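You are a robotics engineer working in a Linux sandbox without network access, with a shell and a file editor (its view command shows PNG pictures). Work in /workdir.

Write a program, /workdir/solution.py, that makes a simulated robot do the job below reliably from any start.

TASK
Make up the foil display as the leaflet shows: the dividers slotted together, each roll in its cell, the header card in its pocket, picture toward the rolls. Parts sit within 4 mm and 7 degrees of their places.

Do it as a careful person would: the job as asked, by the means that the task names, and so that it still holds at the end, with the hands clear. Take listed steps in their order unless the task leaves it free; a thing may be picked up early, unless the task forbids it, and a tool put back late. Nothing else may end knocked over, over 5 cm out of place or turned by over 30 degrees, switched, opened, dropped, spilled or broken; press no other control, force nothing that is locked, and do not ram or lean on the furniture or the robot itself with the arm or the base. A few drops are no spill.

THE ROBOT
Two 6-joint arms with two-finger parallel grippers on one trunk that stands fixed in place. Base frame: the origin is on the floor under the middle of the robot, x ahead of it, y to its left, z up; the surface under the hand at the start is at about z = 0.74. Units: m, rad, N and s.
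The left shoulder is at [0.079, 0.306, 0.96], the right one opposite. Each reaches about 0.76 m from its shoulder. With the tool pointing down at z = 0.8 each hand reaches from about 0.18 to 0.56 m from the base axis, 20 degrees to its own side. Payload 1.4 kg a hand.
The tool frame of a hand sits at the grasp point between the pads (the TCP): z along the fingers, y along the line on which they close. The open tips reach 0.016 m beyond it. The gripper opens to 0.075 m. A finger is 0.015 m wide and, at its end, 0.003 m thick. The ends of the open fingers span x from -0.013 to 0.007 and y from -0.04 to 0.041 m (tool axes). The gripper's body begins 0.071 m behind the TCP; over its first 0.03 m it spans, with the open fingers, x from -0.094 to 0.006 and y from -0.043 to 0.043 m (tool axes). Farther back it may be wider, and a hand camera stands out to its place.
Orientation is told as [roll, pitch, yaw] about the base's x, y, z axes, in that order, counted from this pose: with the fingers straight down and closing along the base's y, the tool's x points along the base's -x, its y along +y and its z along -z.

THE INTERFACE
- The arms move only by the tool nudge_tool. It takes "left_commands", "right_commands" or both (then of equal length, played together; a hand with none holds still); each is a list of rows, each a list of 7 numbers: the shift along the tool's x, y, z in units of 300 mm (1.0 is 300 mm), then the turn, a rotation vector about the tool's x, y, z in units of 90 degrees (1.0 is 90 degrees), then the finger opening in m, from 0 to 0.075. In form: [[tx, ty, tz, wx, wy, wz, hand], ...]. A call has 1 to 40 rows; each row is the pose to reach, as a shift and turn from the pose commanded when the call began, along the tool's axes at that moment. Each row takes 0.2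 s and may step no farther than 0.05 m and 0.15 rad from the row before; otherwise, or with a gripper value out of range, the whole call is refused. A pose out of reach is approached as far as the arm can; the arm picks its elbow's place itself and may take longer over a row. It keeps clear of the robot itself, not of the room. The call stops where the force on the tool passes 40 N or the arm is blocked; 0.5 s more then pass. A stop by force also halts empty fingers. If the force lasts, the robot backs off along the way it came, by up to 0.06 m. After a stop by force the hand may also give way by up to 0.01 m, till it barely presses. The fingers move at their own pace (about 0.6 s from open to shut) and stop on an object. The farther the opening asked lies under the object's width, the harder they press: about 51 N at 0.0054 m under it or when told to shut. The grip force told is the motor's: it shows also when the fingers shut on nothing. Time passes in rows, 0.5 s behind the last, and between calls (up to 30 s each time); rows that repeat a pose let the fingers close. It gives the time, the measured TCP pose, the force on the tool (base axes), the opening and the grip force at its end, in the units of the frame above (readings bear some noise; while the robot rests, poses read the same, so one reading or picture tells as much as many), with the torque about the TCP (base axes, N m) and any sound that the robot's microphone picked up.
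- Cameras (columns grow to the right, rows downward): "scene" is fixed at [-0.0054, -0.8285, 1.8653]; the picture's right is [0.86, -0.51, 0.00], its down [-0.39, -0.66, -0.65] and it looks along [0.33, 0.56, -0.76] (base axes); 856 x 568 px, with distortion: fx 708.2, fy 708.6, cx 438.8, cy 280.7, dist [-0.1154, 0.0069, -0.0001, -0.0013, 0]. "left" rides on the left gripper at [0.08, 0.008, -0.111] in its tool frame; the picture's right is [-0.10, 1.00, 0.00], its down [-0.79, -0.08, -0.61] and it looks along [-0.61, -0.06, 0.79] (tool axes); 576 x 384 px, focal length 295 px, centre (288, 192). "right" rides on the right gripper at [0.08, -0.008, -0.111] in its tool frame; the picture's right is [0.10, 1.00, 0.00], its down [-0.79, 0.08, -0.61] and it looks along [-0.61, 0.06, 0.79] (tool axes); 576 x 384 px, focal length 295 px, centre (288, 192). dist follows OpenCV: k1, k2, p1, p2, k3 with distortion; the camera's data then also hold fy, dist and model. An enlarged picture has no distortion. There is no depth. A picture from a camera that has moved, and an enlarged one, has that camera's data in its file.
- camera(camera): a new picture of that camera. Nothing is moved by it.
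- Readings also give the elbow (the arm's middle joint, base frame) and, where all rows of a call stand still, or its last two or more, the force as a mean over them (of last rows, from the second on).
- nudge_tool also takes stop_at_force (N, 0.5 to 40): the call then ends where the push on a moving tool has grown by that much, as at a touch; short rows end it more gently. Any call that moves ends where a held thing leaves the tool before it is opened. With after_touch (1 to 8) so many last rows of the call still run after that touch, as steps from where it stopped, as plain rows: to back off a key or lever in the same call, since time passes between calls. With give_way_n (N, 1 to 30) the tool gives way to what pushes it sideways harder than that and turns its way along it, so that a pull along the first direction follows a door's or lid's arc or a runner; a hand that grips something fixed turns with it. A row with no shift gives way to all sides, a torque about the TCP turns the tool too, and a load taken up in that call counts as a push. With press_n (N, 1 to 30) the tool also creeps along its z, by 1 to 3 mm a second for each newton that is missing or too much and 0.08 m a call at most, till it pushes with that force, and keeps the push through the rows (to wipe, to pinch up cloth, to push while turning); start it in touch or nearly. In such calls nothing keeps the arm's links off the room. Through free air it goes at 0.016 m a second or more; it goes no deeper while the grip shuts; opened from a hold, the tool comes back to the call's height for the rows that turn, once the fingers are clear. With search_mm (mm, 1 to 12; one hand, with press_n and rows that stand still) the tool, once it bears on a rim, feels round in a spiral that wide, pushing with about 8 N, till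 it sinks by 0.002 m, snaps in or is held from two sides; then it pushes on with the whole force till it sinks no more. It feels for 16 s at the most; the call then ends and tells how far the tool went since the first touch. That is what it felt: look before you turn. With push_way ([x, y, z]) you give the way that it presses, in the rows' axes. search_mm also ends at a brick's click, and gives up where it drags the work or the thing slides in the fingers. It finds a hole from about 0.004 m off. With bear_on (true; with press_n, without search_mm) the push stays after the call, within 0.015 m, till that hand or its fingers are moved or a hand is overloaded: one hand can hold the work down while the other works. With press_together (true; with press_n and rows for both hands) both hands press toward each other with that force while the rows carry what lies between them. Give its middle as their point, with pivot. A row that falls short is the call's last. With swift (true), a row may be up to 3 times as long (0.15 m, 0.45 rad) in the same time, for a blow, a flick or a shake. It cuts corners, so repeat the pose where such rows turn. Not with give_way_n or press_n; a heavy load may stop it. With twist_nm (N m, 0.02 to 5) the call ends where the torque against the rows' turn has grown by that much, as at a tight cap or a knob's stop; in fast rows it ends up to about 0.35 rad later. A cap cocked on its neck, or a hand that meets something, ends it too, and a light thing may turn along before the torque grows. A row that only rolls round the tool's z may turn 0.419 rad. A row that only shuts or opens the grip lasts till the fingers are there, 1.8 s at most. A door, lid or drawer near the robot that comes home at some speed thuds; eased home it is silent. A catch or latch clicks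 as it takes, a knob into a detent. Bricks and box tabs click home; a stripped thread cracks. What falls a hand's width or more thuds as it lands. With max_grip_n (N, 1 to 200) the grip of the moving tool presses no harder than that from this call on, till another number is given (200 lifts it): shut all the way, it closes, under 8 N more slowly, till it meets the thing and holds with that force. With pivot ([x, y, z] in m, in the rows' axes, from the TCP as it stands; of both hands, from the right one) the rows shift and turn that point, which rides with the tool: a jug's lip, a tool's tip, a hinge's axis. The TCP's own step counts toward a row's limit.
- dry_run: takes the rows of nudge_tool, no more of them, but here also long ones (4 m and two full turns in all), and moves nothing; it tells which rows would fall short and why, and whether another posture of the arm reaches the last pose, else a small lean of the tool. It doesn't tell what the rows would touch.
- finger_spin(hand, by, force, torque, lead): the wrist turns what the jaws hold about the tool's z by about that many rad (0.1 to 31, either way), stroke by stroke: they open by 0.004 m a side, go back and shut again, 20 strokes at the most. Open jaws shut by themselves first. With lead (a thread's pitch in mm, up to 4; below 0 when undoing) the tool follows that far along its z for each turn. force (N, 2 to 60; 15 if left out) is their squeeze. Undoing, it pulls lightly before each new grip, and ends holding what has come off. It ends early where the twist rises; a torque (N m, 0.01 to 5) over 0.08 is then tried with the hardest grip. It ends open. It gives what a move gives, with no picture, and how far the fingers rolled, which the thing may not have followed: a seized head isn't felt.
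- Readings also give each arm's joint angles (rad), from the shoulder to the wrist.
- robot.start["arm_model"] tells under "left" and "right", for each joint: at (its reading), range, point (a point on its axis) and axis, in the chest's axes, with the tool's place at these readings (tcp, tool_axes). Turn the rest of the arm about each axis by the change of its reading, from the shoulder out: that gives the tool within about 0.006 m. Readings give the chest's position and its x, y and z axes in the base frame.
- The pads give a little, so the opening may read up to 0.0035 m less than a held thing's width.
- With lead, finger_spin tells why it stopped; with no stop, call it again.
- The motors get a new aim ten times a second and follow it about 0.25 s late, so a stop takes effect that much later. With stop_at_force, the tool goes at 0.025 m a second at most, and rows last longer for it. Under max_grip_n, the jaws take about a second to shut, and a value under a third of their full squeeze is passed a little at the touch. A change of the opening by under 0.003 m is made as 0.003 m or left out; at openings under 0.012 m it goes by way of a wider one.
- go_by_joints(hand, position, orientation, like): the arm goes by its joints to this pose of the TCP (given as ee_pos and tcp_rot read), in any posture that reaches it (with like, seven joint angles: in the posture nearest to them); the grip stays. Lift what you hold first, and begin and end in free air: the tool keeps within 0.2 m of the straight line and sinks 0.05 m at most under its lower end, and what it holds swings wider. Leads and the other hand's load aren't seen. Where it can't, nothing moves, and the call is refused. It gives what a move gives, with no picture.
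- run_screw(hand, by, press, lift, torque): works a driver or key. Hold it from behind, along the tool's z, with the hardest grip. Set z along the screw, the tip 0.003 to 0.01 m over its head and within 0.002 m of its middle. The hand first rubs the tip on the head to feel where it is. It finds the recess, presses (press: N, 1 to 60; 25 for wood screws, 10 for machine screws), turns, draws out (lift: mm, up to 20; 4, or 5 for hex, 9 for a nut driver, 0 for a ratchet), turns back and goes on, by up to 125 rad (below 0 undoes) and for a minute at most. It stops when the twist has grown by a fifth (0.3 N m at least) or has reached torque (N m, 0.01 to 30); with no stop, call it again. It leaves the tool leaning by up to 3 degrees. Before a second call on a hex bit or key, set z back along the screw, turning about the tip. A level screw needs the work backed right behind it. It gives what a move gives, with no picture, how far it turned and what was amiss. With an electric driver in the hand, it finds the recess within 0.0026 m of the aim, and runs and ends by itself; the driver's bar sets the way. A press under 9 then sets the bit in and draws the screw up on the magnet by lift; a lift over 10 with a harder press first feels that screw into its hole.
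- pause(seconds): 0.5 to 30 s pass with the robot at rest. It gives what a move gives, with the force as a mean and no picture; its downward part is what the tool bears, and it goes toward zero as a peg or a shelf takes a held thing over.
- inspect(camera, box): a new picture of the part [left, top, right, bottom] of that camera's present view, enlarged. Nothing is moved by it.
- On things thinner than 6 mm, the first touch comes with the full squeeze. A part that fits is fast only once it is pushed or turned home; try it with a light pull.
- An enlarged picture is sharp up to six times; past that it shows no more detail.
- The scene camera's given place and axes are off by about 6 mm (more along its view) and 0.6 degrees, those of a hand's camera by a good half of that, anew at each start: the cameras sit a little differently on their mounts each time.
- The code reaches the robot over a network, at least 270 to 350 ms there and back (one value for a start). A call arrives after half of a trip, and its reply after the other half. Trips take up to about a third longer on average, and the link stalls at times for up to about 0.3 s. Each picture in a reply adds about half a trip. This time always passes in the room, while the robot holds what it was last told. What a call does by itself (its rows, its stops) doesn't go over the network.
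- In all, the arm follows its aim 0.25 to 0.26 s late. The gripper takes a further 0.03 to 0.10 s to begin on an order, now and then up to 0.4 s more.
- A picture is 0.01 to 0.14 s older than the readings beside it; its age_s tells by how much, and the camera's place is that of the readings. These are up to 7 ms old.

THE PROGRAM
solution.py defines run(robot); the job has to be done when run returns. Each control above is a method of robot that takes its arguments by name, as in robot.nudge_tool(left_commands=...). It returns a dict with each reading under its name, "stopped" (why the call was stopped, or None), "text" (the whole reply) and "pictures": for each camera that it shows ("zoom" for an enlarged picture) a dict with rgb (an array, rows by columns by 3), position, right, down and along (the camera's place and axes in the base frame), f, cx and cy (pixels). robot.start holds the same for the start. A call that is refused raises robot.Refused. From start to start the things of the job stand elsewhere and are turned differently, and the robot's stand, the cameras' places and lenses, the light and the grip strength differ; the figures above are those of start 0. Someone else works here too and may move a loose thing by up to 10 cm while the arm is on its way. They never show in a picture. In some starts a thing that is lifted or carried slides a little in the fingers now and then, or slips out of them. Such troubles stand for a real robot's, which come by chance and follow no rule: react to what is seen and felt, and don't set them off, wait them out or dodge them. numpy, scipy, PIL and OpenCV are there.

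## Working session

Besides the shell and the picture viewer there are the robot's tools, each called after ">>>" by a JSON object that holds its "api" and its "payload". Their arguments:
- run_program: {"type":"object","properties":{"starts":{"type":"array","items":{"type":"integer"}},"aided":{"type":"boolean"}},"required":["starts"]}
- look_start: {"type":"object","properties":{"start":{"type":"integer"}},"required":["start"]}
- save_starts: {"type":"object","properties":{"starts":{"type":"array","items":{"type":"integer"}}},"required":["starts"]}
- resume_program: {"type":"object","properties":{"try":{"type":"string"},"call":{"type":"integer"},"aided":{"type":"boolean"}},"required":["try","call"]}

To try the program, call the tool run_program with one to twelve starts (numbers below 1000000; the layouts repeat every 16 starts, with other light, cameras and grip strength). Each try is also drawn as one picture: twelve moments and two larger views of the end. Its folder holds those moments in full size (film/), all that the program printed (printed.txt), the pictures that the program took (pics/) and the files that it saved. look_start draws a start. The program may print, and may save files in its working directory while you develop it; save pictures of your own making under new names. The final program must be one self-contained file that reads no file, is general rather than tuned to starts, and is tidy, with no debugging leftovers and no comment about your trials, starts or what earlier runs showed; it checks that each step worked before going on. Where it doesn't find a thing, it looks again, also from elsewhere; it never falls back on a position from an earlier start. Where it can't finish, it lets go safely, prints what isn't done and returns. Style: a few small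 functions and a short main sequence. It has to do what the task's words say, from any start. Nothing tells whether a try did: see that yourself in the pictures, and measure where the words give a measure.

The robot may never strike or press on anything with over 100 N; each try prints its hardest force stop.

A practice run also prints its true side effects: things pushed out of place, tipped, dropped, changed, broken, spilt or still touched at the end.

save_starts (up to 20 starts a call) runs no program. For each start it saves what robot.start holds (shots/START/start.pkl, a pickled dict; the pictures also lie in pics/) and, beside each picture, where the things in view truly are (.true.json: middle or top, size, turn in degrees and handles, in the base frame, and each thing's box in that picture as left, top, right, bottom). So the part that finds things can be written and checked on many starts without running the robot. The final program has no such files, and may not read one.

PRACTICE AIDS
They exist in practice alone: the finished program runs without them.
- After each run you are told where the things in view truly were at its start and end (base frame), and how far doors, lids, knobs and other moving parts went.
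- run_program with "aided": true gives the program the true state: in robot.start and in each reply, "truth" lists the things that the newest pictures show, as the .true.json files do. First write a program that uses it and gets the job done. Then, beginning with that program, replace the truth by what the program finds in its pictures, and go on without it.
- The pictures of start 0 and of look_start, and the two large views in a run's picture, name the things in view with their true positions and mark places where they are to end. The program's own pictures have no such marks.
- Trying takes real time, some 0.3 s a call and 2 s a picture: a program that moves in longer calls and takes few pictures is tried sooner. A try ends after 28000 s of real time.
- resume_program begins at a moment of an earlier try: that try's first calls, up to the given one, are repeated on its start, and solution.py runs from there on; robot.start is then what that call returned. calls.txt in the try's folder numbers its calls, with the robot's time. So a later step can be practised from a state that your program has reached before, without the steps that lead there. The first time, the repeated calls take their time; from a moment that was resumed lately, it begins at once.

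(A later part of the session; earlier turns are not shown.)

```bash
cd /workdir; cat src/a_geometry.py src/d_arm.py src/h_job.py
```

```text
"""Makes up the foil display: dividers, rolls, header card.

The hand cameras find each thing by fitting a block model of it to the edges in
the picture. One hand carries a part while the other looks on, and the part is
steered into its seat as both cameras see it against the box.
Lengths are in mm, angles in degrees, and poses are 4 x 4 matrices.
"""
import contextlib
import heapq
import itertools

import cv2
import numpy as np
from numpy.linalg import inv, norm
from scipy.optimize import least_squares
from scipy.spatial.distance import cdist
from scipy.spatial.transform import Rotation

TABLE = 740.0


class Trouble(Exception):
    """A step that could not be done."""


# ---------------------------------------------------------------- geometry

def rigid(axes, place):
    matrix = np.eye(4)
    matrix[:3, :3], matrix[:3, 3] = axes, place
    return matrix


def pose(x=0, y=0, z=0, yaw=0, pitch=0, roll=0):
    turn = Rotation.from_euler("xyz", [roll, pitch, yaw], degrees=True)
    return rigid(turn.as_matrix(), [x, y, z])


def from_step(step):
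    """The pose for a shift and a rotation vector."""
    return rigid(Rotation.from_rotvec(step[3:], degrees=True).as_matrix(), step[:3])


def step_between(a, b):
    """The shift and rotation vector from a to b, along a's axes."""
    change = inv(a) @ b
    return np.r_[change[:3, 3], Rotation.from_matrix(change[:3, :3]).as_rotvec(degrees=True)]


def between(a, b, share):
    return a @ from_step(share * step_between(a, b))


def apply(matrix, points):
    return np.asarray(points) @ matrix[:3, :3].T + matrix[:3, 3]


def bearing(vector):
    return np.degrees(np.arctan2(vector[1], vector[0]))


def levelled(where):
    """The pose set flat on the table."""
    return pose(*where[:2, 3], TABLE, bearing(where[:, 0]))


def corners(x0, x1, y0, y1, z0, z1):
    return np.array(list(itertools.product((x0, x1), (y0, y1), (z0, z1))), float)


DOWN = pose(pitch=180)


def hand_pose(x, y, z, yaw=0, tilt=0):
    """A tool pose with the fingers down, tilted so that they point toward yaw."""
    return pose(x, y, z, yaw, -tilt) @ DOWN


# ---------------------------------------------------------------- arms

UPPER_ARM, FOREARM, ELBOW_BEND = 264.0, np.hypot(245, 60), bearing([245, 60])
JOINT_RANGE = np.degrees([[-2.583, -1.536, 0.241, -1.536, 0.035, -2.059],
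                          [3.019, 2.059, 3.054, 1.536, 3.107, 2.059]])
BACKLASH = 0.15
TRAVEL = TABLE + 200
FINGERTIPS = np.array([[4.5, -39, 15.5], [4.5, 39, 15.5]])


def elbow_at(side, joints):
    swing, shoulder, elbow = joints[:3]
    return pose(60, 300 * side, 960, yaw=-side * swing) @ pose(20, pitch=shoulder) @ pose(z=UPPER_ARM, pitch=elbow - 90)


def tool_at(side, joints):
    pitch, lean, roll = joints[3:]
    return (elbow_at(side, joints) @ pose(245, 0, 60, pitch=pitch - 90) @ pose(0, 0, -74, roll=side * (lean - 90))
            @ pose(yaw=side * roll) @ hand_pose(-44, 0, -166.3))


def joints_for(side, tool):
    """The joint angles for a tool pose, and the span from shoulder to wrist that it takes."""
    wrist = apply(tool, [-44, 0, -166.3]) - [60, 300 * side, 960]
    turned = pose(yaw=-bearing(wrist)) @ tool
    lean, pitch = np.degrees(np.arcsin(turned[1, 2])), bearing([-turned[2, 2], turned[0, 2]])
    roll = bearing((inv(pose(pitch=-pitch, roll=lean)) @ turned @ DOWN)[:, 0])
    out = norm(wrist[:2]) - 20 - 74 * np.sin(np.radians(pitch))
    up = wrist[2] + 74 * np.cos(np.radians(pitch))
    span = np.hypot(out, up)
    bend = np.arccos(min(1, (span ** 2 - UPPER_ARM ** 2 - FOREARM ** 2) / (2 * UPPER_ARM * FOREARM)))
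    shoulder = bearing([up, out]) - bearing([UPPER_ARM + FOREARM * np.cos(bend), FOREARM * np.sin(bend)])
    elbow = np.degrees(bend) + ELBOW_BEND
    joints = [-side * bearing(wrist), shoulder, elbow, 180 - pitch - shoulder - elbow, 90 + side * lean, side * roll]
    return np.array(joints), span


def body_room(side, tool):
    """How far the camera, the wrist and the fingers keep from the robot's own platform, pole and shoulder."""
    points = apply(tool, [[80, 0, -111], [-44, 0, -166], [0, -35, 0], [0, 35, 0]])
    platform = norm(np.maximum(points[:, ::2] - [160, 830], 0), axis=1) - 50
    pole = norm(points[:, :2] - [-75, 0], axis=1) - [125, 170, 150, 150]
    shoulder = norm(points[:, :2] - [60, 300 * side], axis=1) - [95, 95, 125, 125]
    return np.min([platform, pole, shoulder])


def hand_hulls(opening):
    """Convex pieces of the hand in the tool frame: fingers, body, wrist and camera."""
    hulls = [corners(-96, 8, -45, 45, -103, -69), corners(-78, -10, -34, 34, -200, -100),
             corners(-150, -10, -36, 36, -200, -132), corners(66, 94, -22, 22, -127, -97)]
    for side in (-1, 1):
        slices = [corners(back, 9, side * (opening / 2 - 1.5), side * (opening / 2 + thick), z, z)
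                  for back, thick, z in ((-10, 4.5, 17), (-42, 15, -20), (-96, 34, -52), (-96, 34, -71))]
        hulls += [np.vstack(pair) for pair in zip(slices, slices[1:])]
    return hulls


def hand_points(opening):
    return np.vstack([np.linspace(a, b, 7) for hull in hand_hulls(opening) for a, b in itertools.combinations(hull, 2)])


def camera_pose(picture):
    axes = np.c_[picture["right"], picture["down"], picture["along"]]
    return rigid(Rotation.from_matrix(axes).as_matrix(), 1000 * np.array(picture["position"]))


class Arm:
    """One arm. Its pose is the true one as far as the errors of its joint readings are known."""

    def __init__(self, robot, name):
        self.robot, self.name, self.side = robot, name, 1 if name == "left" else -1
        self.partner, self.slack, self.joints, self.opening = None, 0.0, None, 75.0
        self.set_offsets(np.zeros(6))
        self.read(robot.start)
        self.command = self.reading
        picture = robot.start["pictures"][name]
        self.mount = inv(self.reading) @ camera_pose(picture)
        self.focal, self.centre = picture["f"], np.array([picture["cx"], picture["cy"]])

    def set_offsets(self, offsets):
        """Takes the joints' errors as known; they turn the tool, but hardly shift it, in front of the shoulder."""
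        front = joints_for(self.side, hand_pose(340, 300 * self.side, 970))[0]
        shift = (tool_at(self.side, front) - tool_at(self.side, front + offsets))[:3, 3]
        self.offsets, self.stand = offsets, pose(*shift + [-4.5, 3 * self.side, 0])

    def read(self, reply):
        turn = Rotation.from_euler("xyz", reply[self.name + "_tcp_rot"]).as_matrix()
        self.reading = rigid(turn, 1000 * np.array(reply[self.name + "_ee_pos"])) @ DOWN
        self.width, self.posture = 1000 * reply[self.name + "_opening"], reply[self.name + "_joint angles"]
        self.upthrust, joints = reply[self.name + "_ft_force"][2], joints_for(self.side, self.reading)[0]
        if self.joints is not None:
            self.slack = np.clip(self.slack + self.joints[0] - joints[0], -BACKLASH, BACKLASH)
        self.joints = joints

    @property
    def angles(self):
        return self.joints + self.slack * np.eye(6)[0]

    def pose_at(self, angles):
        return self.stand @ tool_at(self.side, angles + self.offsets)

    def angles_for(self, goal):
        joints, span = joints_for(self.side, inv(self.stand) @ goal)
        return joints - self.offsets, span

    @property
    def pose(self):
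        return self.pose_at(self.angles)

    @property
    def aim(self):
        """Where the tool was last told to be."""
        return self.pose_at(joints_for(self.side, self.command)[0])

    def reaches(self, goal, span=503):
        """Whether the goal takes less than that span; a shorter one also asks for more to spare elsewhere."""
        (angles, needed), spare = self.angles_for(goal), (515 - span) / 4
        in_range = all(angles > JOINT_RANGE[0] + spare) and all(angles < JOINT_RANGE[1] - spare)
        return needed < span and in_range and body_room(self.side, goal) > 2 * spare

    def azimuth(self, point):
        return bearing(np.subtract(point[:2], [60, 300 * self.side]))

    def command_for(self, goal):
        return tool_at(self.side, self.angles_for(goal)[0])

    def rows(self, goals):
        steps = [step_between(self.command, self.command_for(goal)) / np.repeat([300, 90], 3) for goal in goals]
        return {self.name + "_commands": [step.tolist() + [self.opening / 1000] for step in steps]}

    def path(self, stops, pace):
        """Tool poses, one a row, along straight lines through the stops at pace mm a row."""
        goals = [self.aim]
        for stop in stops:
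            start, step = goals[-1], step_between(goals[-1], stop)
            count = int(max(norm(step[:3]) / pace, norm(step[3:]) / min(pace / 2, 6)) + 0.999)
            goals += [between(start, stop, (row + 1) / count) for row in range(count)]
        return goals[1:] or goals

    def hindrance(self, stops):
        """The robot's report on a way through the stops that would fall short, else nothing."""
        goals = self.path(stops, 30)
        text = self.robot.dry_run(**self.rows(goals[::-1 - len(goals) // 41][::-1]))["text"]
        return text if "fall short" in text else ""

    def settle(self):
        """Makes the place where the tool has come to rest its commanded pose."""
        self.command = self.reading
        angles = Rotation.from_matrix((self.reading @ DOWN)[:3, :3]).as_euler("xyz")
        with contextlib.suppress(self.robot.Refused):
            self.read(self.robot.go_by_joints(hand=self.name, position=(self.reading[:3, 3] / 1000).tolist(),
                                              orientation=angles.tolist(), like=list(self.posture)))

    def follow(self, goals, **options):
        """Runs through tool poses, one a row; gives the robot's report if it did not get through."""
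        for first in range(0, len(goals), 40):
            reply = self.robot.nudge_tool(**self.rows(goals[first:first + 40]), **options)
            self.read(reply)
            if reply["stopped"] or "out of reach" in reply["text"]:
                self.settle()
                if "left the tool" in reply["text"]:
                    raise Trouble(f"something slipped from the {self.name} hand")
                return reply["text"]
            self.command = self.command_for(goals[:first + 40][-1])
        return ""

    def move(self, *stops, pace=30, **options):
        """Goes through the stops and comes to rest."""
        goals = self.path(stops, pace)
        return self.follow(goals + goals[-1:] * (4 if pace > 10 else 1), **options)

    def lifted(self, tool, height):
        """The tool pose raised to that height, or as near to it as the arm reaches."""
        poses = (pose(z=lift) @ tool for lift in np.arange(height - tool[2, 3], 0, -5))
        return next((raised for raised in poses if self.reaches(raised, 508)), tool)

    def way_to(self, goal, height, inland):
        """Stops that rise to height, cross and come down on the goal. An empty hand that is in the way draws back."""
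        up, over = self.lifted(self.aim, height), self.lifted(goal, height)
        halfway = self.pose_at((self.angles + self.angles_for(over)[0]) / 2)
        starts = [[up], [up, halfway], [up, pose(70) @ up], [pose(70, 0, 40) @ self.aim]]
        if up[0, 3] < inland:
            starts.insert(0, [up, pose(inland - up[0, 3]) @ up])
        for _ in range(5):
            reports = []
            for start in starts:
                reports.append(self.hindrance(start + [over, goal]))
                if not reports[-1]:
                    return start + [over, goal]
            if not (self.partner.opening and any("other arm" in report for report in reports)):
                break
            self.partner.move(pose(0, -60 * self.side, 25) @ self.partner.aim)
        for start, report in zip(starts, reports):
            if "would meet" not in report:
                return start + [over, goal]
        raise Trouble(f"the {self.name} hand has no free way")

    def travel(self, goal, height=TRAVEL, inland=0):
        """Goes to the goal at that height, after first moving out to x = inland."""
        report = self.move(*self.way_to(goal, height, inland))
        if report and ("stopped in" in report or norm(step_between(self.pose, goal)) > 16):
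            raise Trouble(f"the {self.name} hand is held up")

    def park(self):
        home = hand_pose(270, 320 * self.side, TRAVEL + 50, tilt=15)
        if norm(step_between(self.pose, home)) > 20:
            self.travel(home)

    def shift(self, *stops, pace=4, **options):
        """Goes slowly through the stops, allowing for how far the tool now trails its aim."""
        lag = step_between(self.pose, self.aim)
        lag = from_step(lag * 18 / max(18, norm(lag[:3])))
        self.move(*[stop @ lag for stop in stops], pace=pace, **options)

    def grip(self, opening, **options):
        self.opening = float(opening)
        self.follow([self.aim] * 2, **options)

    def holds(self, thing):
        least, most = (30, 67) if thing.is_round else (1.3, 6)
        return self.opening == 0 and least < self.width < most

    def hulls(self, tool=None, opening=None):
        tool = self.pose if tool is None else tool
        return [apply(tool, hull) for hull in hand_hulls(self.width if opening is None else opening)]

    def outline(self, tool):
        """Points on the open hand and round the forearm, with the tool at that pose."""
        sleeve = [(x, 40 * np.cos(angle), 60 + 40 * np.sin(angle)) for x in range(60, 290, 20) for angle in range(6)]
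        elbow = elbow_at(self.side, self.angles_for(tool)[0])
        return np.vstack([apply(tool, hand_points(75)[::3]), apply(elbow, sleeve)])

    def vantage(self, target, distance, yaw, tilt, lowest=TRAVEL):
        """A tool pose whose camera sees the target clear of the fingers, from that far or as reach allows."""
        inward = self.azimuth(target) - yaw
        turns = [share * inward for share in (0, 0.12, 0.25, 0.5, 1)] + [inward + side for side in (-30, 30, -50, 50)]
        for turn, more in itertools.product(turns, sorted(range(-12, 44, 4), key=abs)):
            tool = hand_pose(0, 0, 0, yaw + turn, tilt + more)
            lens, sight = tool[:3, :3] @ self.mount[:3, 3], tool[:3, :3] @ [-0.33, 0, 0.94]
            tool[:3, 3] = target - lens - sight * max(distance, (target[2] - lens[2] - lowest) / sight[2])
            if self.reaches(tool):
                return tool
        raise Trouble(f"the {self.name} camera cannot get to see the place")



# ---------------------------------------------------------------- the job

def take_stock(bench, job, is_thorough):
    """After a mishap: lifts the hands and finds the things anew."""
    part, near = job.part, job.arm.pose[:2, 3]
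    has_fallen = part.holder is job.arm and not job.arm.holds(part)
    if has_fallen:
        part.put(None)
    for arm in (job.arm, job.arm.partner):
        if part.holder is not arm:
            let_go(arm, min(arm.width + 10, 75) if arm.opening == 0 else arm.opening)
        arm.park()
    idle = job.arm.partner
    hunt(bench, idle, bench.box)
    if part.holder is job.arm:
        if not part.is_round or norm(step_between(inv(job.grip), part.place)) < 14:
            job.grip = inv(part.place)
            return
        idle.park()
        set_down(bench, job)
        job.arm.park()
    if part.holder is not bench.rest:
        check_seat(bench, job, find(bench, idle, bench.box, (25, -25)))
    if not part.is_round:
        idle.park()
        hunt(bench, bench.left, bench.rest)
        if has_fallen or part.place is None or is_thorough and not job.is_done:
            seek_upright(bench, part, job.seat)
            judge(bench, job)
    elif not job.is_done:
        part.put(None)
        survey(bench)
        if part.place is None or is_thorough:
            seek(bench, part, near)


def complete(bench, jobs, job):
    for attempt in range(8):
        try:
            if attempt:
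                take_stock(bench, job, attempt % 2 == 0)
            if not job.is_done:
                arrange(bench, jobs)
                if job.part.holder is not job.arm:
                    pick_up(bench, job)
                put_in(bench, job)
        except Trouble as trouble:
            print(f"Trying again: {trouble}.")
            say('TROUBLE', trouble)
        if job.is_done:
            return
    raise Trouble(f"the {job.part.name} could not be put in")
```

```bash
cd /workdir; cat src/f_plan.py
```

```text
def look_around(bench, near):
    """Aims a camera at one part of the table after another, the nearest first; yields its arm."""
    places = ((400, -200), (540, -150), (540, -330), (330, -330), (330, -80), (310, -200), (660, -200), (580, 0),
              (450, -450), (380, 130), (500, 270))
    for x, y in sorted(places, key=lambda place: norm(np.subtract(place, near))):
        with contextlib.suppress(Trouble):
            yield face(bench, np.array([x, y, TABLE + 64]), 380)


def face(bench, target, distance, turn=0):
    """Aims the camera on the target's side at it, steeply where the robot's stand would hide it; gives the arm."""
    arm = bench.left if target[1] > 40 else bench.right
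    arm.partner.park()
    arm.opening = 75
    arm.travel(arm.vantage(target, distance, arm.azimuth(target) + turn, min(10 + abs(turn) / 3, target[0] / 4 - 70)))
    return arm


def is_vacant(bench, point):
    """Whether no roll is known to have its middle near this point."""
    return all(norm(apply(roll.pose, roll.middle) - point) > 26 for roll in bench.things() if roll.is_round)


def assign(bench, rolls, finds):
    """Gives each roll its best find at which no other roll stands; tells the score of the least sure."""
    scores = dict.fromkeys(rolls, 0)
    for roll in rolls:
        roll.put(None)
    for score, roll, where in sorted(finds, key=lambda found: -found[0]):
        if score > 0.15 and roll.place is None and is_vacant(bench, apply(where, roll.middle)):
            scores[roll] = score
            roll.put(where)
    return min(scores.values(), default=1)


def survey(bench):
    """Finds the rolls that stand on the table."""
    loose, finds = [roll for roll in bench.rolls if roll.holder is None], []
    for arm in itertools.islice(look_around(bench, (430, -220)), 9):
        for window, worth in ((None, 1), (CLOSE_UP, 0.75)):
            spots = spot_rolls(bench.look(arm, window=window), (230, 800, -520, 160))
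            finds += [(worth * score, roll, where) for roll, (score, where) in zip(bench.rolls, spots) if roll in loose]
        if assign(bench, loose, finds) > 0.45:
            break
    say('survey', len(finds) // max(len(loose), 1), *['%s:%s' % (r.name[:3], '-' if r.place is None else '%.0f' % min([norm(t[1][:2] - r.pose[:2, 3]) for t in truth(r.name.split()[0])], default=-1)) for r in loose])


def examine(bench, roll, spot):
    """Looks at a spot from two sides, and places the roll there if its edges and its colour bear that out."""
    views, close_ups, group, others = [], [], [(roll, pose(*-roll.middle))], bench.scene()
    for turn in (-40, 40):
        arm = face(bench, spot, 300, turn)
        views.append(bench.look(arm))
        close_ups.append(bench.look(arm, window=CLOSE_UP))
    where, share = fit_stray(views, roll, spot, others)
    shares = [fit([view], group, where, (8, 8, 8, 3, 3, 3), others, tries=4)[1] for view in close_ups]
    middle, where = where[:3, 3], where @ pose(*-roll.middle)
    say('seek', roll.name, spot, '%.2f' % share, middle, where[:3, 2] * 10, truth(roll.name.split()[0]), 'close %.2f %.2f' % tuple(shares), is_vacant(bench, middle), has_colour(views, roll, where, others))
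    if np.mean([share] + shares) > 0.5 and is_vacant(bench, middle) and has_colour(views, roll, where, others):
        roll.put(where)


def seek(bench, roll, near):
    """Finds a roll however it lies: first by its colour, then by its edges."""
    roll.put(None)
    tried = []
    for view in map(bench.look, look_around(bench, near)):
        for spot in stray_spots(view, stray_colour(view, roll, bench.scene())):
            if all(norm(spot - old) > 50 for old in tried):
                tried.append(spot)
                with contextlib.suppress(Trouble):
                    examine(bench, roll, spot)
            if roll.place is not None:
                return


def find(bench, arm, base, turns=(0,)):
    """Takes new looks at the box or the rest, near where it is thought to be; gives them in one frame."""
    target, views = base.pose[:3, 3] + [0, 0, 20], []
    arm.opening = 75
    for turn in turns:
        arm.travel(arm.vantage(target, 380, arm.azimuth(target) + turn, 20))
        views.append(bench.look(arm, apply(base.pose, 1.5 * base.corners)))
        where = sight(bench, views[-1], base, base.pose, (12, 12, 5, 1.5, 1.5, 6))
        if len(views) == 1:
            base.put(levelled(where))
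        views[-1].camera = base.pose @ inv(where) @ views[-1].camera
    return views


def seek_upright(bench, part, seat):
    """Finds a fallen flat part that still stands, however askew, near its seat in the box or its slot in the rest."""
    options, top = [], pose(z=part.corners[-1, 2] - 2)
    for base, place in ((bench.box, seat), (bench.rest, bench.slots[part])):
        hunt(bench, bench.left, base)
        views, others = find(bench, bench.left, base, (0, 30, -30)), bench.scene(part)
        flats = [body for body, _ in others if body in bench.slots]
        for step in np.random.default_rng(0).normal([0, 0, 15, 0, 0, 0], [5, 10, 12, 14, 10, 3], (40, 6)):
            where, share = fit(views, [(part, inv(top))], base.pose @ place @ from_step(step) @ top,
                               (6, 10, 10, 12, 8, 4), others, enough=0.9, tries=2)
            if where[2, 2] > 0.75 and all(flat.distance([where[:3, 3]]) > 4 for flat in flats):
                options.append((share, where @ inv(top), base))
                say('   upright', base.name, '%.2f' % share, step_between(base.pose @ place, where @ inv(top)))
    share, where, base = max(options, key=lambda option: option[0], default=(0, None, None))
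    say('seek upright', part.name, base and base.name, '%.2f' % share, base and apply(where, part.middle), base and step_between(bench.box.pose @ seat, where)[3:], [t for t in truth('divider') if t[1][2] not in (764, 766)])
    if share > 0.7:
        part.put(where, base)


# ---------------------------------------------------------------- planning

ROLL_OPENING, CELL_OPENING, ROLL_GRIP, CARD_GRIP, SLOT_PLAY = 54, 46, 37, 95, 7


def fingers_at(x, y, z, yaw=0, tilt=20):
    """The tool pose that has its fingertips at this point."""
    return hand_pose(x, y, z, yaw, tilt) @ pose(z=-16)


class Job:
    """How a part goes into the box.

    seat is its pose in the box and grip the tool's pose on the part. The other poses count from
    the seat: the part is first looked at in entry, is steered to within play of start, and then
    goes through the stages, after each of which it has to be seen within leeway of its way.
    """

    def __init__(self, part, arm, seat, grip, entry, start, play, stages, leeway):
        self.part, self.arm, self.seat, self.grip = part, arm, seat, grip
        self.entry, self.start, self.play, self.stages = entry, start, play, stages
        self.leeway, self.is_done = leeway, False

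    def can_seat(self, box, span=503):
        steps = (np.eye(4), pose(z=13) @ self.entry)
        return all(self.arm.reaches(box @ self.seat @ step @ self.grip, span) for step in steps)


def on_corner(corner, x, y, z, lean):
    """The pose of a flat part that leans, with its lowest corner at x, y, z."""
    return pose(x, y, z, pitch=lean * np.sign(corner)) @ pose(-corner)


def divider_job(bench, index):
    """One corner dips in first and is drawn against the wall, so that the other end clears the far wall."""
    aside = PITCH / 2 * (-1) ** index
    seat = pose(MIDDLE + aside, 0, FLOOR, yaw=-90) if index < 2 else pose(MIDDLE, -aside, FLOOR)
    way = [on_corner(-62, x, 0, z, lean) for x, z, lean in (
        (-60.5, 35 if index < 2 else 41, 4), (-60.5, 29, 4), (-66, 28, 4), (-65.5, 22.5, 4), (-62.5, 20, 1.5))]
    stages = [way[1:], [pose(z=10)], [pose(z=-1)]]
    return Job(bench.dividers[index], bench.left, seat, fingers_at(0, 0, 18), pose(z=15) @ way[0],
               way[0], 1.1, stages, (5, 4, 3.5))


def roll_job(bench, index):
    """The roll is held by its upper half, and slides the last of the way by itself."""
    seat = pose(MIDDLE + PITCH * (1 - index // 3), PITCH * (1 - index % 3), FLOOR, yaw=45)
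    return Job(bench.rolls[index], bench.right, seat, fingers_at(0, 0, ROLL_GRIP, tilt=40), pose(z=73),
               pose(z=43), 1.1, [[pose(z=30)], [pose(z=21)]], (12, 12, 6))


def card_job(bench):
    """One corner is led to the pocket's tall back wall and down it, and is then drawn against the pocket's end."""
    way = [on_corner(61.5, *place) for place in (
        (55, -3.7, 43, 3.5), (54, -3.7, 33, 3.5), (54, 3.5, 32.5, 3.5), (56, 4.5, 30, 3.5), (57, 2, 26, 3.5),
        (67, 1.5, 27, 3.5), (66, 1, 22.5, 3.5), (63.5, 0.5, 19, 1))]
    stages = [way[1:3], way[3:5], way[5:], [pose(z=-1)]]
    return Job(bench.card, bench.left, pose(64.8, 0, FLOOR, yaw=-90), fingers_at(0, 0, CARD_GRIP, tilt=25),
               pose(0, 12, 8) @ way[0], way[0], 1.9, stages, (6, 5.5, 3.5))


def list_jobs(bench):
    """The leaflet's steps."""
    return ([divider_job(bench, index) for index in range(4)] + [roll_job(bench, index) for index in range(9)]
            + [card_job(bench)])


def above(thing, where, grip, gap):
    """The gripping pose, raised till the fingertips are gap above the top of a thing that stands there."""
    depth = apply(where, thing.corners)[:, 2].max() - apply(where @ grip, [0, 0, 16])[2]
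    return pose(z=depth + gap) @ where @ grip


def can_take(arm, thing, where, grip, span=503):
    return arm.reaches(where @ grip, span) and arm.reaches(above(thing, where, grip, 20), span)


def plan_rest(bench, job):
    """The place, along its own length, to which the rest has to be drawn for the card to be in reach."""
    for pull, tilt in sorted(itertools.product(range(0, 200, 10), (25, 20, 10, 0)), key=lambda p: p[0] - 3 * p[1]):
        where, job.grip = levelled(bench.rest.pose) @ pose(-pull), fingers_at(0, 0, CARD_GRIP, tilt=tilt)
        on_table = apply(where, bench.rest.corners)[:, 0].min() > 225
        if on_table and can_take(job.arm, job.part, where @ job.part.place, job.grip, 490):
            return where
    raise Trouble("the header card cannot be brought within reach")


def plan_box(bench, jobs, others, turns):
    """The cheapest way for the box, past the other things, to a place at which all these jobs are in reach."""
    start = levelled(bench.box.pose)
    points = np.vstack([apply(thing.pose, thing.points[::3]) for thing in others])
    steps = [(np.array(step), norm(np.multiply(step, [1, 1, 2])))
             for step in itertools.product((-10, 0, 10), (-10, 0, 10), turns)]
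    queue, ways = [(0, (0, 0, 0), None)], {None: []}
    while queue:
        cost, move, last = heapq.heappop(queue)
        if move in ways:
            continue
        where = pose(*move[:2]) @ start @ pose(yaw=move[2])
        ways[move] = ways[last] + [where]
        outside = np.abs(apply(inv(where), points)[:, :2]) - bench.box.corners[-1, :2]
        room = (norm(np.maximum(outside, 0), axis=1) + np.minimum(outside.max(1), 0)).min()
        if room > 15 and all(job.can_seat(where, 488) for job in reversed(jobs)):
            return ways[move]
        if where[0, 3] > 345 and -20 <= move[2] <= 60 and cost < 700:
            for step, length in steps:
                heapq.heappush(queue, (cost + length * (1 + np.exp((15 - room) / 5)), tuple(move + step), move))
    raise Trouble("the box cannot be brought within reach")


def room_for(points, things):
    """How far, up to 10 mm, the points stay from the things and the table."""
    near = [thing for thing in things if norm(thing.pose[:2, 3] - points[:, :2].mean(0)) < 280]
    return min([thing.distance(points) for thing in near] + [points[:, 2].min() - TABLE, 10])


def plan_drag(bench, jobs):
    """An empty hand, what it holds the box by (a wall, or a full box's middle roll), its grip, and its way."""
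    box, sides = bench.box, [side for side in (1, -1) if bench.rolls[4 - side].holder is not bench.box]
    others = [other for other in bench.things() if box not in (other, other.holder)]
    thing, way = box if sides else bench.rolls[4], plan_box(bench, jobs, others, (-5, 0, 5) if sides else [0])
    holds = [(-48, 64.6 * side, 16, 0) for side in sides] or [(0, 0, 52, -90), (0, 0, 52, 0)]
    places, options = [where @ inv(box.pose) @ thing.pose for where in way], []
    for arm, tilt, hold in itertools.product((bench.left, bench.right), (25, 18, 40, 10), holds):
        grip, hand = fingers_at(*hold, tilt), hand_points(22)
        reached = list(itertools.takewhile(lambda place: can_take(arm, thing, place, grip, 505), places))
        if arm.opening and len(reached) > 1:
            room = min(room_for(apply(place @ grip, hand), others) for place in reached[::3] + reached[-1:])
            options.append((room + 10 * len(reached) / len(way), arm, thing, grip, way[:len(reached)]))
    if not options:
        raise Trouble("the box is out of reach")
    return max(options, key=lambda option: option[0])[1:]


def plan_roll(bench, job):
    """Sets the job's grip and turns the round roll's frame for reach and room; tells whether that can be done."""
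    roll, arm, box, hand = job.part, job.arm, levelled(bench.box.pose), hand_points(ROLL_OPENING)
    others, options = [thing for thing in bench.things() if thing is not roll], []
    for tilt in range(20, 56, 5):
        job.grip = fingers_at(0, 0, ROLL_GRIP, tilt=tilt)
        at_seat = apply(box @ job.seat @ job.stages[-1][-1] @ job.grip, hand)
        room = room_for(at_seat, [thing for thing in others if thing.is_round and thing.holder is None])
        for turn in range(-70, 71, 10) if job.can_seat(box, 495) else ():
            where = pose(*roll.pose[:2, 3], TABLE, arm.azimuth(roll.pose[:, 3]) + turn)
            if can_take(arm, roll, where, job.grip, 497):
                lens = above(roll, where, job.grip, 27) @ arm.mount[:, 3]
                view = room_for(np.linspace(lens[:3], apply(where, roll.middle), 20), others)
                clear = min(room, room_for(apply(where @ job.grip, hand), others))
                merit = clear + 0.1 * view - 0.25 * tilt - 0.04 * abs(turn)
                options.append((merit, job.grip, where))
    if options:
        _, job.grip, where = max(options, key=lambda option: option[0])
        roll.put(where)
    return bool(options)


def plan_flat(bench, job):
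    """Turns the job's grip about the fingertips till the hand reaches both the flat part and its seat."""
    grip = job.grip
    for turn in (0, 8, -8, 16, -16, 24):
        job.grip = grip @ pose(z=16, pitch=turn) @ pose(z=-16)
        if can_take(job.arm, job.part, job.part.pose, job.grip, 508) and job.can_seat(levelled(bench.box.pose), 508):
            return
    job.grip = grip
    raise Trouble(f"the {job.part.name} is out of reach")


def plan_centring(bench, jobs):
    """The job whose roll is most off its seat and can be gripped across that way, with the arm and the grip."""
    options, hand = [], hand_points(CELL_OPENING)
    for job, arm, yaw, tilt in itertools.product(jobs, (bench.left, bench.right), (0, -90), (35, 45)):
        seat, grip = bench.box.pose @ job.seat, pose(yaw=yaw) @ fingers_at(4, 0, 59, tilt=tilt)
        across = abs(step_between(seat @ grip, job.part.pose @ grip)[1])
        if off_seat(job) > 2.8 and across > 1.5 and can_take(arm, job.part, seat, grip):
            if room_for(apply(seat @ grip, hand), [bench.card]) > 3:
                turn = abs(bearing((seat @ grip)[:, 2]) - arm.azimuth(seat[:, 3]))
                options.append((across - 0.01 * (tilt + turn), job, arm, grip))
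    return max(options, key=lambda option: option[0])[1:] if options else None


def off_seat(job):
    return norm((job.part.place - job.seat)[:2, 3])


def stands(roll):
    return abs(roll.pose[2, 2]) > 0.97 and apply(roll.pose, roll.middle)[2] < TABLE + 46


def standing_tilt(grip):
    """The tool's tilt at which a roll, held by its sides in that grip, stands upright."""
    return (bearing(grip[2, [2, 0]]) + 90) % 180 - 90


def plan_rescue(bench, roll):
    """The arm, opening and grip with which to take a stray roll, and the tilt at which it then stands, if any."""
    middle, axis = apply(roll.pose, roll.middle), roll.pose[:3, 2] * np.sign(roll.pose[2, 2])
    others, options = [thing for thing in bench.things() if thing is not roll], []
    for arm, turn, tilt, along in itertools.product((bench.right, bench.left), range(-112, 113, 4),
                                                    (-35, -15, 0, 15, 30, 50, 63), (0, 18)):
        tool = hand_pose(*middle + along * axis, arm.azimuth(middle) + turn, tilt) @ pose(z=-11)
        grip, skew = inv(roll.pose) @ tool, abs(axis @ tool[:3, 1])
        opening = ROLL_OPENING if skew < 0.036 else 75 if skew > 0.995 and not along else None
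        if opening and can_take(arm, roll, roll.pose, grip, 500):
            can_stand = opening < 75 and -44 < standing_tilt(grip) < 59 + 6 * stands(roll)
            room = min(room_for(apply(tool, hand_points(opening)), others), 6)
            merit = room + 4 * can_stand - 0.15 * along - 0.01 * abs(turn) - 5 * skew * (opening < 75)
            options.append((merit, arm, opening, grip, standing_tilt(grip) if can_stand else None))
    if not options:
        raise Trouble(f"the {roll.name} lies out of reach")
    return max(options, key=lambda option: option[0])[1:]


def plan_set_down(bench, arm, roll, grip, upright):
    """The tool pose that sets a held roll on the nearest roomy spot, upright or else lying."""
    others, hand = [thing for thing in bench.things() if thing is not roll], hand_points(75)
    tilt = upright
    if upright is None:
        tilt = (bearing(inv(grip)[[2, 0], 2]) % 180 - 90) * (abs(grip[2, 1]) < 0.5)
    options = []
    for x, y, turn in itertools.product(range(310, 500, 30), range(-400, 121, 30), range(-100, 101, 25)):
        tool = hand_pose(x, y, 0, arm.azimuth([x, y]) + turn, tilt)
        tool[2, 3] = TABLE + 2 - apply(tool @ inv(grip), roll.points)[:, 2].min()
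        if all(arm.reaches(pose(z=lift) @ tool, 495) for lift in (0, 80)):
            spot = np.array([[x, y, TABLE + 25]])
            gap = min(min(thing.distance(spot) for thing in others), 75 if upright is not None else 130)
            options.append((gap - 0.1 * norm((tool - roll.pose)[:2, 3]) - 0.05 * abs(turn), tool))
    for _, tool in sorted(options, key=lambda option: -option[0]):
        if room_for(apply(tool, hand), others) > 3:
            return tool
    raise Trouble(f"there is no room to stand the {roll.name} up")


def push_stances(bench, base, way):
    """Openings and tool poses for a push along x on a wall at x = 0: with both fingertips, or the side of one."""
    height, lean = (8, 0) if base is bench.rest else (22, 15)
    sideways = [(6, pose(-9, 0, height, pitch=-lean) @ fingers_at(0, 0, 0, yaw, tilt))
                for tilt in (15, 0) for yaw in (-90, 90)]
    if base is bench.rest:
        return sideways
    return [(50, fingers_at(-7, 0, 24, tilt=tilt)) for tilt in (45, 35, 25)] + sideways * int(way == 0)


def strokes(bench, base, gap):
    """The pushes that would narrow the gap, the best first: the base's new pose, the opening and the tool's stops."""
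    sideways = abs(gap[1]) > 22 or gap[0] < 22 and base is bench.box
    for axis, aside in itertools.product((1, 0) if sideways else (0,), (0, -10, 10, -20, 20)):
        shift = np.copysign(max(abs(gap[axis]), 20), gap[axis]) * np.eye(2)[axis]
        turn = np.clip(gap[5], -0.35 * norm(shift), 0.35 * norm(shift))
        goal, way = base.pose @ pose(*shift, yaw=turn), bearing(shift)
        wall = pose(MIDDLE * axis, yaw=way) @ pose(-base.corners[:, axis].max(), aside - 40 * turn / norm(shift))
        for opening, stance in push_stances(bench, base, way):
            start, touch = base.pose @ wall @ pose(-15) @ stance, wall @ stance
            yield goal, opening, [pose(z=60) @ start, start, base.pose @ touch, pose(z=3) @ goal @ touch]


def plan_push(bench, base, gap):
    """A stroke that meets nothing else, the header card least of all, and the arm for it."""
    others = [thing for thing in bench.things() if base not in (thing, thing.holder) or thing is bench.card]
    for (goal, opening, stops), arm in itertools.product(strokes(bench, base, gap), (bench.left, bench.right)):
        if arm.opening and all(arm.reaches(stop) for stop in stops):
            room = min(room_for(apply(stop, hand_points(opening)), others) for stop in stops[:3])
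            loose = [thing for thing in others if thing.holder is not base]
            passes = room_for(apply(goal @ pose(z=10), base.points), loose) > 5
            if room > (8 if base is bench.box else 4) and passes and "would meet" not in arm.hindrance(stops):
                return arm, opening, stops, goal
    raise Trouble(f"the {base.name} cannot be pushed back")
```

```bash
cd /workdir; cat src/e_bench.py; cat tmp/ev.sh; tmp/ev.sh 070 "cells|centre|ease|shut|SPOIL|TROUBLE|TEXT|push" 170
```

```text
# ---------------------------------------------------------------- the bench

CLOSE_UP = (144, 0, 432, 192)


class Bench:
    """The arms and all that is known of the things on the table."""

    def __init__(self, robot):
        self.robot = robot
        self.left, self.right = Arm(robot, "left"), Arm(robot, "right")
        self.left.partner, self.right.partner = self.right, self.left
        self.box, self.rest, self.card = make_box(), make_rest(), make_card()
        self.dividers = [make_divider(f"divider {index + 1}", index < 2) for index in range(4)]
        self.rolls = [make_roll(colour) for colour in COLOURS]
        self.slots = {part: pose(x, 0, 6, yaw=-90) for part, x in zip(self.dividers + [self.card], range(-90, 91, 45))}
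        for part, slot in self.slots.items():
            part.holder, part.place = self.rest, slot
        self.homes = {}

    def things(self):
        """Every thing whose pose is known."""
        every = [self.box, self.rest, self.card] + self.dividers + self.rolls
        return [thing for thing in every if getattr(thing.holder or thing, "place", True) is not None]

    def group(self, base):
        """A base with the parts that stand in it, each with its place."""
        parts = self.dividers + self.rolls + [self.card]
        return [(base, np.eye(4))] + [(part, part.place) for part in parts if part.holder is base]

    def scene(self, *without):
        return [(thing, thing.pose) for thing in self.things() if thing not in without]

    def look(self, arm, points=None, window=None):
        """A picture by that arm's camera, enlarged on the points or on a window of pixels."""
        camera = arm.pose @ arm.mount
        if points is not None:
            seen = apply(inv(camera), points)
            pixels = arm.focal * seen[:, :2] / np.maximum(seen[:, 2:], 1) + arm.centre
            low = np.clip(pixels.min(0) - 15, 0, [480, 320])
            window = np.r_[low, np.clip(pixels.max(0) + 15, low + [96, 64], [576, 384])]
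        if window is None:
            picture = self.robot.camera(camera=arm.name)["pictures"][arm.name]
        else:
            picture = self.robot.inspect(camera=arm.name, box=[int(edge) for edge in window])["pictures"]["zoom"]
        return View(picture, camera, self.left.hulls() + self.right.hulls())


def split_scene(bench, base, where, rolls):
    """A thing with its dividers and these rolls, and all the other things, as they would lie with it at where."""
    group = [(body, place) for body, place in bench.group(base) if body in [base] + bench.dividers + rolls]
    others = [] if base.place is None else bench.scene(*dict(group))
    return group, [(body, where @ inv(base.pose) @ at) for body, at in others]


def match(bench, view, base, guess, doubt, **options):
    """Fits a thing to a view. Rolls have play, and serve only for a first fit of the box that they fill."""
    filling = bench.rolls * all(roll.holder is base for roll in bench.rolls)
    group, others = split_scene(bench, base, guess, filling)
    where, share = fit([view], group, guess, doubt, others, **options)
    if filling:
        group, others = split_scene(bench, base, where, [])
        where, own = fit_edges([view], group, where, levelled(where), (6, 6, 2.5, 0.6, 0.6, 1.5), others, (7, 4, 3))
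        share = (share + own) / 2
    return where, share


def sight(bench, view, thing, guess, doubt):
    """Where the view shows a thing that should be near the guess."""
    where, share = match(bench, view, thing, guess, doubt)
    if share < 0.5:
        raise Trouble(f"the {thing.name} is not where it was")
    return where


def sight_roll(bench, view, roll, doubt):
    """Where the view shows a roll that should be near its place."""
    group, others = [(roll, np.eye(4))], bench.scene(roll)
    where, share = fit([view], group, roll.pose, doubt, others)
    if share < 0.65:
        wider, better = fit([view], group, roll.pose, (20, 20, 8, 3, 3, 2), others, tries=24)
        if better > max(share + 0.1, 0.65):
            where, share = wider, better
    if share < 0.5 or not has_colour([view], roll, where, others):
        raise Trouble(f"the {roll.name} is not where it was")
    return where


def hunt(bench, arm, base):
    """Searches the table for the box or the rest, from one place after another."""
    across = 0 if base is bench.box else 250
    places = [(x, y + across) for x, y in ((480, 0), (390, 0), (560, 0), (450, 110), (450, -110))]
    arm.opening = 75
    for x, y in places if base.place is None else [base.pose[:2, 3]] + places:
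        target = np.array([x, y, TABLE + 20])
        arm.travel(arm.vantage(target, 440, arm.azimuth(target), 15))
        view = bench.look(arm)
        guess, score = search(view, bench.group(base), (270, 700, across - 200, across + 200), range(-64, 65, 8))
        if score > 0.45:
            where, share = max((match(bench, view, base, start, (12, 12, 15, 4, 4, 5), enough=0.8)
                                for start in (guess, guess @ pose(yaw=-90 * np.sign(bearing(guess[:, 0]))))),
                               key=lambda result: result[1])
            if share > 0.55:
                return base.put(where)
    raise Trouble(f"the {base.name} is not to be seen")


def find_fingertips(views, mount):
    """The rays to the two open fingertips, which are what stays dark in all of the views."""
    grey, rays = np.max([view.rgb.mean(2) for view in views], 0), []
    for centre in views[0].pixels(apply(inv(mount), FINGERTIPS)):
        grid = centre + np.stack(np.meshgrid(*[np.arange(-40, 40, 0.25)] * 2), -1)
        patch = np.uint8(np.minimum(sample(grey, grid), np.percentile(grey, 30)))
        labels = cv2.connectedComponents(cv2.threshold(patch, 0, 1, cv2.THRESH_BINARY_INV | cv2.THRESH_OTSU)[1])[1]
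        rows, columns = np.nonzero(labels == np.bincount(labels[labels > 0]).argmax())
        apex = grid[rows, columns][rows < rows.min() + 12].mean(0)
        rays.append(views[0].rays(apex))
    return np.array(rays)


def solve_offsets(bench, sightings, mounts, fingertips):
    """Sets the joint offsets, camera mounts and box pose that best explain the sightings; gives the worst miss."""
    first = bench.box.pose

    def misses(values):
        bench.box.put(pose(*(first[:2, 3] + 50 * values[:2]), TABLE, bearing(first[:, 0]) + 10 * values[2]))
        rows = []
        for arm, own in zip(mounts, values[3:].reshape(-1, 12)):
            arm.set_offsets(own[:6] * [1, 1, 1.2, 4, 3, 3])
            arm.mount = mounts[arm] @ from_step(own[6:] * [3, 3, 5, 0.35, 0.35, 0.35])
            if arm in fingertips:
                seen = apply(inv(arm.mount), FINGERTIPS)
                rows.append((seen / seen[:, 2:] - fingertips[arm]).ravel() / 0.002)
        for arm, angles, seen in sightings:
            where = arm.pose_at(angles) @ arm.mount @ seen
            rows.append(step_between(bench.box.pose, where) / [1, 1, 1, 0.3, 0.3, 0.3])
        return np.concatenate([values] + rows)

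    values = least_squares(misses, np.zeros(3 + 12 * len(mounts)), ftol=1e-3).x
    return np.abs(misses(values)[len(values):]).max()


def calibrate(bench):
    """Learns where the hands truly are by looking at the box from many postures."""
    mounts = {arm: arm.mount for arm in (bench.right, bench.left)}
    for _ in range(3):
        sightings, fingertips = [], {}
        for arm in mounts:
            arm.partner.park()
            hunt(bench, arm, bench.box)
            views = []
            for turn, tilt, distance in ((0, 25, 420), (45, 20, 360), (40, 5, 330), (0, 40, 420), (0, 5, 330),
                                         (-50, 5, 330), (-35, 25, 380)):
                target = bench.box.pose[:3, 3] + [0, 0, 20]
                arm.travel(arm.vantage(target, distance, arm.azimuth(target) + turn * arm.side, tilt))
                views.append(bench.look(arm, window=CLOSE_UP))
                where, share = fit(views[-1:], bench.group(bench.box), bench.box.pose, (12, 12, 12, 3, 3, 3),
                                   enough=0.8, tries=16)
                if share > 0.65:
                    sightings.append((arm, arm.angles, inv(views[-1].camera) @ where))
                    solve_offsets(bench, sightings, mounts, fingertips)
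            fingertips[arm] = find_fingertips(views, mounts[arm])
        enough = all(sum(sighting[0] is arm for sighting in sightings) >= 4 for arm in mounts)
        if enough and solve_offsets(bench, sightings, mounts, fingertips) < 5:
            return
    raise Trouble("the hands could not be calibrated")

#!/bin/bash
grep -E "${2:-JOB|TROUBLE|seat|TEXT|seek|rescue|push|Error|mv }" /workdir/runs/$1/log.txt | grep -v "None \['stops so far" | sed 's/  */ /g; s/\[ /[/g' | cut -c1-${3:-170}grep: /workdir/runs/070/log.txt: No such file or directory
```

```bash
cd /workdir; ls runs | tail -5; tmp/ev.sh $(ls runs | tail -1) "cells|centre|ease|shut|SPOIL|TROUBLE|TEXT|push" 170
```

```text
069_start121
069_start122
069_start123
069_start124
070_start52
[541] cells 1.9 1.2 3.2 1.8 2.3 1.8 1.3 3.6 0.5 | +0.5-1.8 +1.2-0.2 +0.8+3.1 -0.7+1.6 +1.9-1.4 +1.8+0.5 -0.9+1.0 +2.4+2.7 -0.1-0.5
[545] centre green roll left -89.99999999999999 0.85 [-1.6 0.8 1.9 -0.1 -0. 0.4]
[546] ease [-0.1 -0.6 0. -0.3 0.1 0.2]
[547] ease [1. -0.7 0.3 -0.2 -0.2 0.1]
[548] ease [-0.5 1.2 1. -0.2 0.1 -0.2]
[549] ease [0.2 1.2 -0.4 -0.2 0.1 -0.2]
[550] ease [0.7 0.4 0.5 0.1 -0.2 -0.1]
[551] shut 35.7 [0.8 0.8 1. -0. -0.1 -0.3]
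[559] cells 1.9 1.1 3.2 1.8 2.2 1.8 1.3 2.5 0.5 | +0.4-1.8 +1.1-0.2 +0.8+3.1 -0.8+1.6 +1.8-1.3 +1.8+0.5 -0.9+1.0 +1.7+1.8 -0.1-0.5
[563] centre orange roll left -89.99999999999999 0.91 [-1.8 0.9 1.7 -0.1 0. 0.2]
[564] ease [0.3 -1.2 0.5 -0.2 0.1 -0. ]
[565] ease [-0.2 -1.2 -0.6 -0.3 -0.1 -0.1]
[566] ease [-1. 1.7 0.5 -0.2 0.1 -0.3]
[567] ease [0.8 0.9 -0.5 -0.3 0.1 -0.2]
[568] ease [-1. 0.5 0.2 -0.1 -0.3 -0.3]
[569] shut 35.7 [-0.8 0.1 1.2 0. -0.3 -0.2]
[577] cells 1.9 1.2 1.1 1.8 2.3 1.8 1.3 2.5 0.5 | +0.4-1.9 +1.2-0.2 -0.2+1.1 -0.8+1.6 +1.8-1.4 +1.8+0.5 -0.9+1.0 +1.7+1.8 -0.1-0.4
[577] SPOIL
[583] centre pink roll right 0.0 0.88 [-4.7 -0.2 2.8 0. 0.1 -0.1]
[584] ease [0.2 1.5 -0.6 0. -0. -0.1]
[585] ease [0.1 1.2 0.5 0. 0.1 -0.2]
[586] ease [0.2 1.3 1.5 -0. -0. -0.3]
[587] ease [-0. -0.7 -0.6 -0.1 -0. 0. ]
[588] ease [-7.3 -2.6 -2.7 0.3 -1.1 -0.4]
[589] ease [-7.1 -3.2 -1. 0.6 -1.4 -0.3]
[590] ease [-6.6 -3.1 -0.6 0.7 -1.7 -0.4]
[591] ease [-7.6 -2.5 -0.4 0.4 -1.4 -0.3]
[601] cells 1.8 1.1 1.1 1.8 2.7 1.6 1.4 2.5 0.2 | +0.4-1.7 +1.1-0.0 -0.3+1.0 -0.8+1.7 +0.6-2.7 +1.4+0.7 -0.9+1.1 +1.7+1.8 -0.0-0.2
[601] SPOIL
[605] centre black roll left -89.99999999999999 0.87 [-2.5 -0.4 2.1 -0.2 0. 0.2]
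[606] ease [0.5 1.5 1.2 -0.1 -0. -0.1]
[607] ease [-0.2 0.7 -1.2 -0.1 -0. -0.2]
[608] ease [-0.9 -0.5 0.7 -0.1 -0. -0.2]
[609] shut 35.5 [-1. -0.2 1.1 -0.3 -0. -0.1]
[617] cells 1.8 1.1 1.1 1.9 2.7 1.5 1.5 2.5 1.8 | +0.4-1.7 +1.1-0.1 -0.3+1.0 -0.8+1.7 +0.6-2.7 +1.4+0.7 -0.9+1.1 +1.7+1.8 -1.0-1.4
[617] SPOIL
[623] centre blue roll right 0.0 0.86 [-2.7 -0.9 3.2 0.2 0. -0.3]
[624] ease [0.9 0.6 1.2 -0.1 0. -0.2]
[625] ease [-3.7 2. -5. -0.5 -0.1 -0.2]
[626] ease [-4.4 2.1 -2.9 -0.6 -0.4 -0.1]
[627] ease [-5.1 4. -1. -1.2 -1.1 -0. ]
[628] ease [-4.9 2.3 1.5 -0.9 -1.5 0.1]
[638] cells 1.8 1.1 1.0 1.7 2.7 1.6 1.3 2.6 1.6 | +0.6-1.7 +1.1+0.1 -0.3+1.0 -0.7+1.6 +0.6-2.6 +1.4+0.8 +0.4-1.2 +1.8+1.9 -1.0-1.3
[638] SPOIL
[644] centre green roll right 0.0 0.85 [-3.7 -0.9 2.8 0.2 -0.1 -0.2]
[645] ease [0.1 -1. -1.7 -0. 0.1 0. ]
[646] ease [-0.2 0.1 1.5 -0.1 -0.1 -0.1]
[647] ease [-1.7 0.2 -0.4 0. -0.3 -0. ]
[648] shut 35.8 [-2.6 0.4 0.3 -0.1 -0.6 -0.1]
[658] cells 1.7 0.9 1.2 1.9 2.8 1.4 0.4 2.7 1.7 | +0.2-1.7 +0.9+0.0 -0.5+1.0 -0.9+1.6 +2.4-1.3 +1.2+0.8 -0.3-0.2 +2.3-1.4 -1.1-1.2
[658] SPOIL
[664] centre green roll right 0.0 0.84 [-4.2 -1.4 2.4 0.2 -0. -0.2]
[665] ease [-0.2 -2.2 1.6 0.3 -0.2 0.1]
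[666] ease [0.3 0.3 -0.5 -0.4 -0.1 0.1]
[667] ease [-1.1 2. -0.8 -0.4 0. -0.1]
[668] ease [1.5 2. 0.6 -0.4 0.3 -0.1]
[669] ease [-1.2 0.6 -0.6 0.1 -0.3 -0.2]
[670] shut 35.8 [-1. 0.5 -0.3 0.1 -0.3 -0.2]
[680] cells 1.8 0.9 1.1 1.8 2.8 1.5 0.3 4.0 1.7 | +0.3-1.8 +0.9-0.0 -0.5+1.0 -0.8+1.6 +2.5-1.3 +1.3+0.8 -0.3-0.2 +2.8-2.8 -1.2-1.2
[686] centre green roll right 0.0 0.84 [-4. -1.3 2.6 0.2 -0.1 -0.3]
[687] ease [0.3 -1.3 -0. 0.3 -0. -0. ]
[688] ease [-0.5 -0.1 0.2 -0.2 -0.1 -0.1]
[689] ease [-0.5 0.5 -0.5 -0.1 -0.1 -0.1]
[690] shut 35.7 [-0.3 1. 0.8 -0.1 -0. -0.2]
[700] cells 1.7 0.9 1.2 1.8 2.8 1.5 0.3 0.7 1.6 | +0.3-1.7 +0.9+0.1 -0.5+1.1 -0.8+1.6 +2.5-1.3 +1.2+0.8 -0.2-0.1 +0.1+0.7 -1.1-1.2
[706] centre pink roll right 0.0 0.87 [-4.2 -0.8 2.5 0.3 -0.1 -0.2]
[707] ease [-0.5 -1. -1.1 0.1 -0. 0.1]
[708] ease [1.4 0.6 1.1 0.1 0. -0.1]
[709] ease [-1.2 0.7 0.9 0. -0.2 -0.1]
[710] ease [0.3 1.9 -2.1 -0.3 0.1 -0.2]
[711] ease [-0. 0.6 1.1 -0.3 -0. -0.1]
[712] shut 35.7 [0.2 0.7 2.1 -0.3 -0.3 -0.1]
[722] cells 1.8 0.8 1.2 1.9 1.5 1.5 0.3 0.7 1.6 | +0.3-1.7 +0.8+0.0 -0.5+1.1 -0.9+1.7 +0.7+1.4 +1.2+0.9 -0.3-0.1 +0.0+0.7 -1.1-1.1
[780] cells 1.6 0.5 1.6 2.0 1.6 1.5 0.4 0.8 1.5 | -0.1-1.6 +0.5+0.2 -0.8+1.4 -1.0+1.7 +0.6+1.5 +1.1+1.0 -0.4-0.1 +0.0+0.8 -1.0-1.2
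[783] push rest [59.1 2.1 0. 0. 0. 1.2]
[795] push rest [8.3 3.2 0. 0. 0. 0.7]
[798] push box [60.6 -57.6 0. 0. 0. -33.9]
[810] push box [62.1 7.5 0. 0. 0. -17.8]
[822] push box [-0.7 7.8 0. 0. 0. -1.3]
[828] cells 1.5 0.5 1.1 1.9 1.7 0.5 1.6 1.8 1.9 | +0.1-1.5 +0.5-0.2 -1.1+0.1 -0.4+1.9 +0.3+1.7 +0.2+0.4 +1.1+1.1 -0.8+1.6 -1.8-0.5
[828] SPOIL
[834] centre green roll right 0.0 0.84 [-1.8 -3.8 1.8 -0. 0. -0.6]
[835] ease [1.4 0.4 0.8 -0.1 0. -0.3]
[836] ease [-0.1 0.1 -1. 0.1 0. -0.3]
[837] shut 35.8 [-0. -0.7 0.2 0.4 -0.2 -0.3]
[847] cells 1.6 0.6 1.2 1.9 1.8 0.4 1.7 4.1 1.9 | +0.3-1.5 +0.5-0.3 -1.2+0.1 -0.2+1.9 +0.4+1.7 +0.1+0.4 +1.2+1.2 -2.1+3.5 -1.9-0.5
[853] centre green roll right 0.0 0.84 [-0.6 -5.7 2. 0.1 0. -0.8]
[854] ease [0.1 1.4 -0.5 -0.3 0.1 -0.2]
[855] ease [2.1 -0.5 0.4 0.1 0.1 -0.2]
[856] ease [-0.7 0.2 -0.5 -0.1 -0.3 -0.2]
[857] ease [-6.6 1.3 -3.2 -0.2 -0.5 0. ]
[858] ease [-6.4 1.6 -1.9 -0.5 -1.3 0.2]
[859] ease [-6.3 1.9 -0.8 -0.6 -1.6 0.5]
[860] ease [-7.2 2.4 -0.3 -0.4 -1.1 0.4]
[870] cells 1.6 0.8 1.3 1.8 1.8 0.5 1.7 1.7 1.9 | +0.1-1.6 +0.3-0.7 -1.2+0.2 -0.3+1.8 +0.2+1.7 +0.2+0.4 +1.1+1.2 -1.3+1.1 -1.8-0.4
[870] SPOIL
[874] centre blue roll left -89.99999999999999 0.84 [-2.5 -4.1 0.8 0.2 -0.4 -0.5]
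[875] ease [-0.1 2.1 0.9 -0.1 0.1 -0.3]
[876] ease [0.6 -0.6 -0.5 -0.1 0. 0.3]
[877] ease [-7.4 1.3 -3.1 0.1 -1.1 0.6]
[878] ease [-5.9 1.6 -2.2 0.1 -1.5 0.7]
[879] ease [-4.3 4.4 -1.5 -0.5 -0.7 0.4]
[880] ease [-5.5 4.6 -0.4 -1.4 -1.1 1.1]
[888] cells 1.6 0.8 1.3 1.9 1.8 0.5 1.0 1.6 1.9 | +0.1-1.6 +0.4-0.7 -1.3+0.2 -0.2+1.9 +0.3+1.7 +0.2+0.5 -0.9+0.2 -1.2+1.1 -1.8-0.4
```

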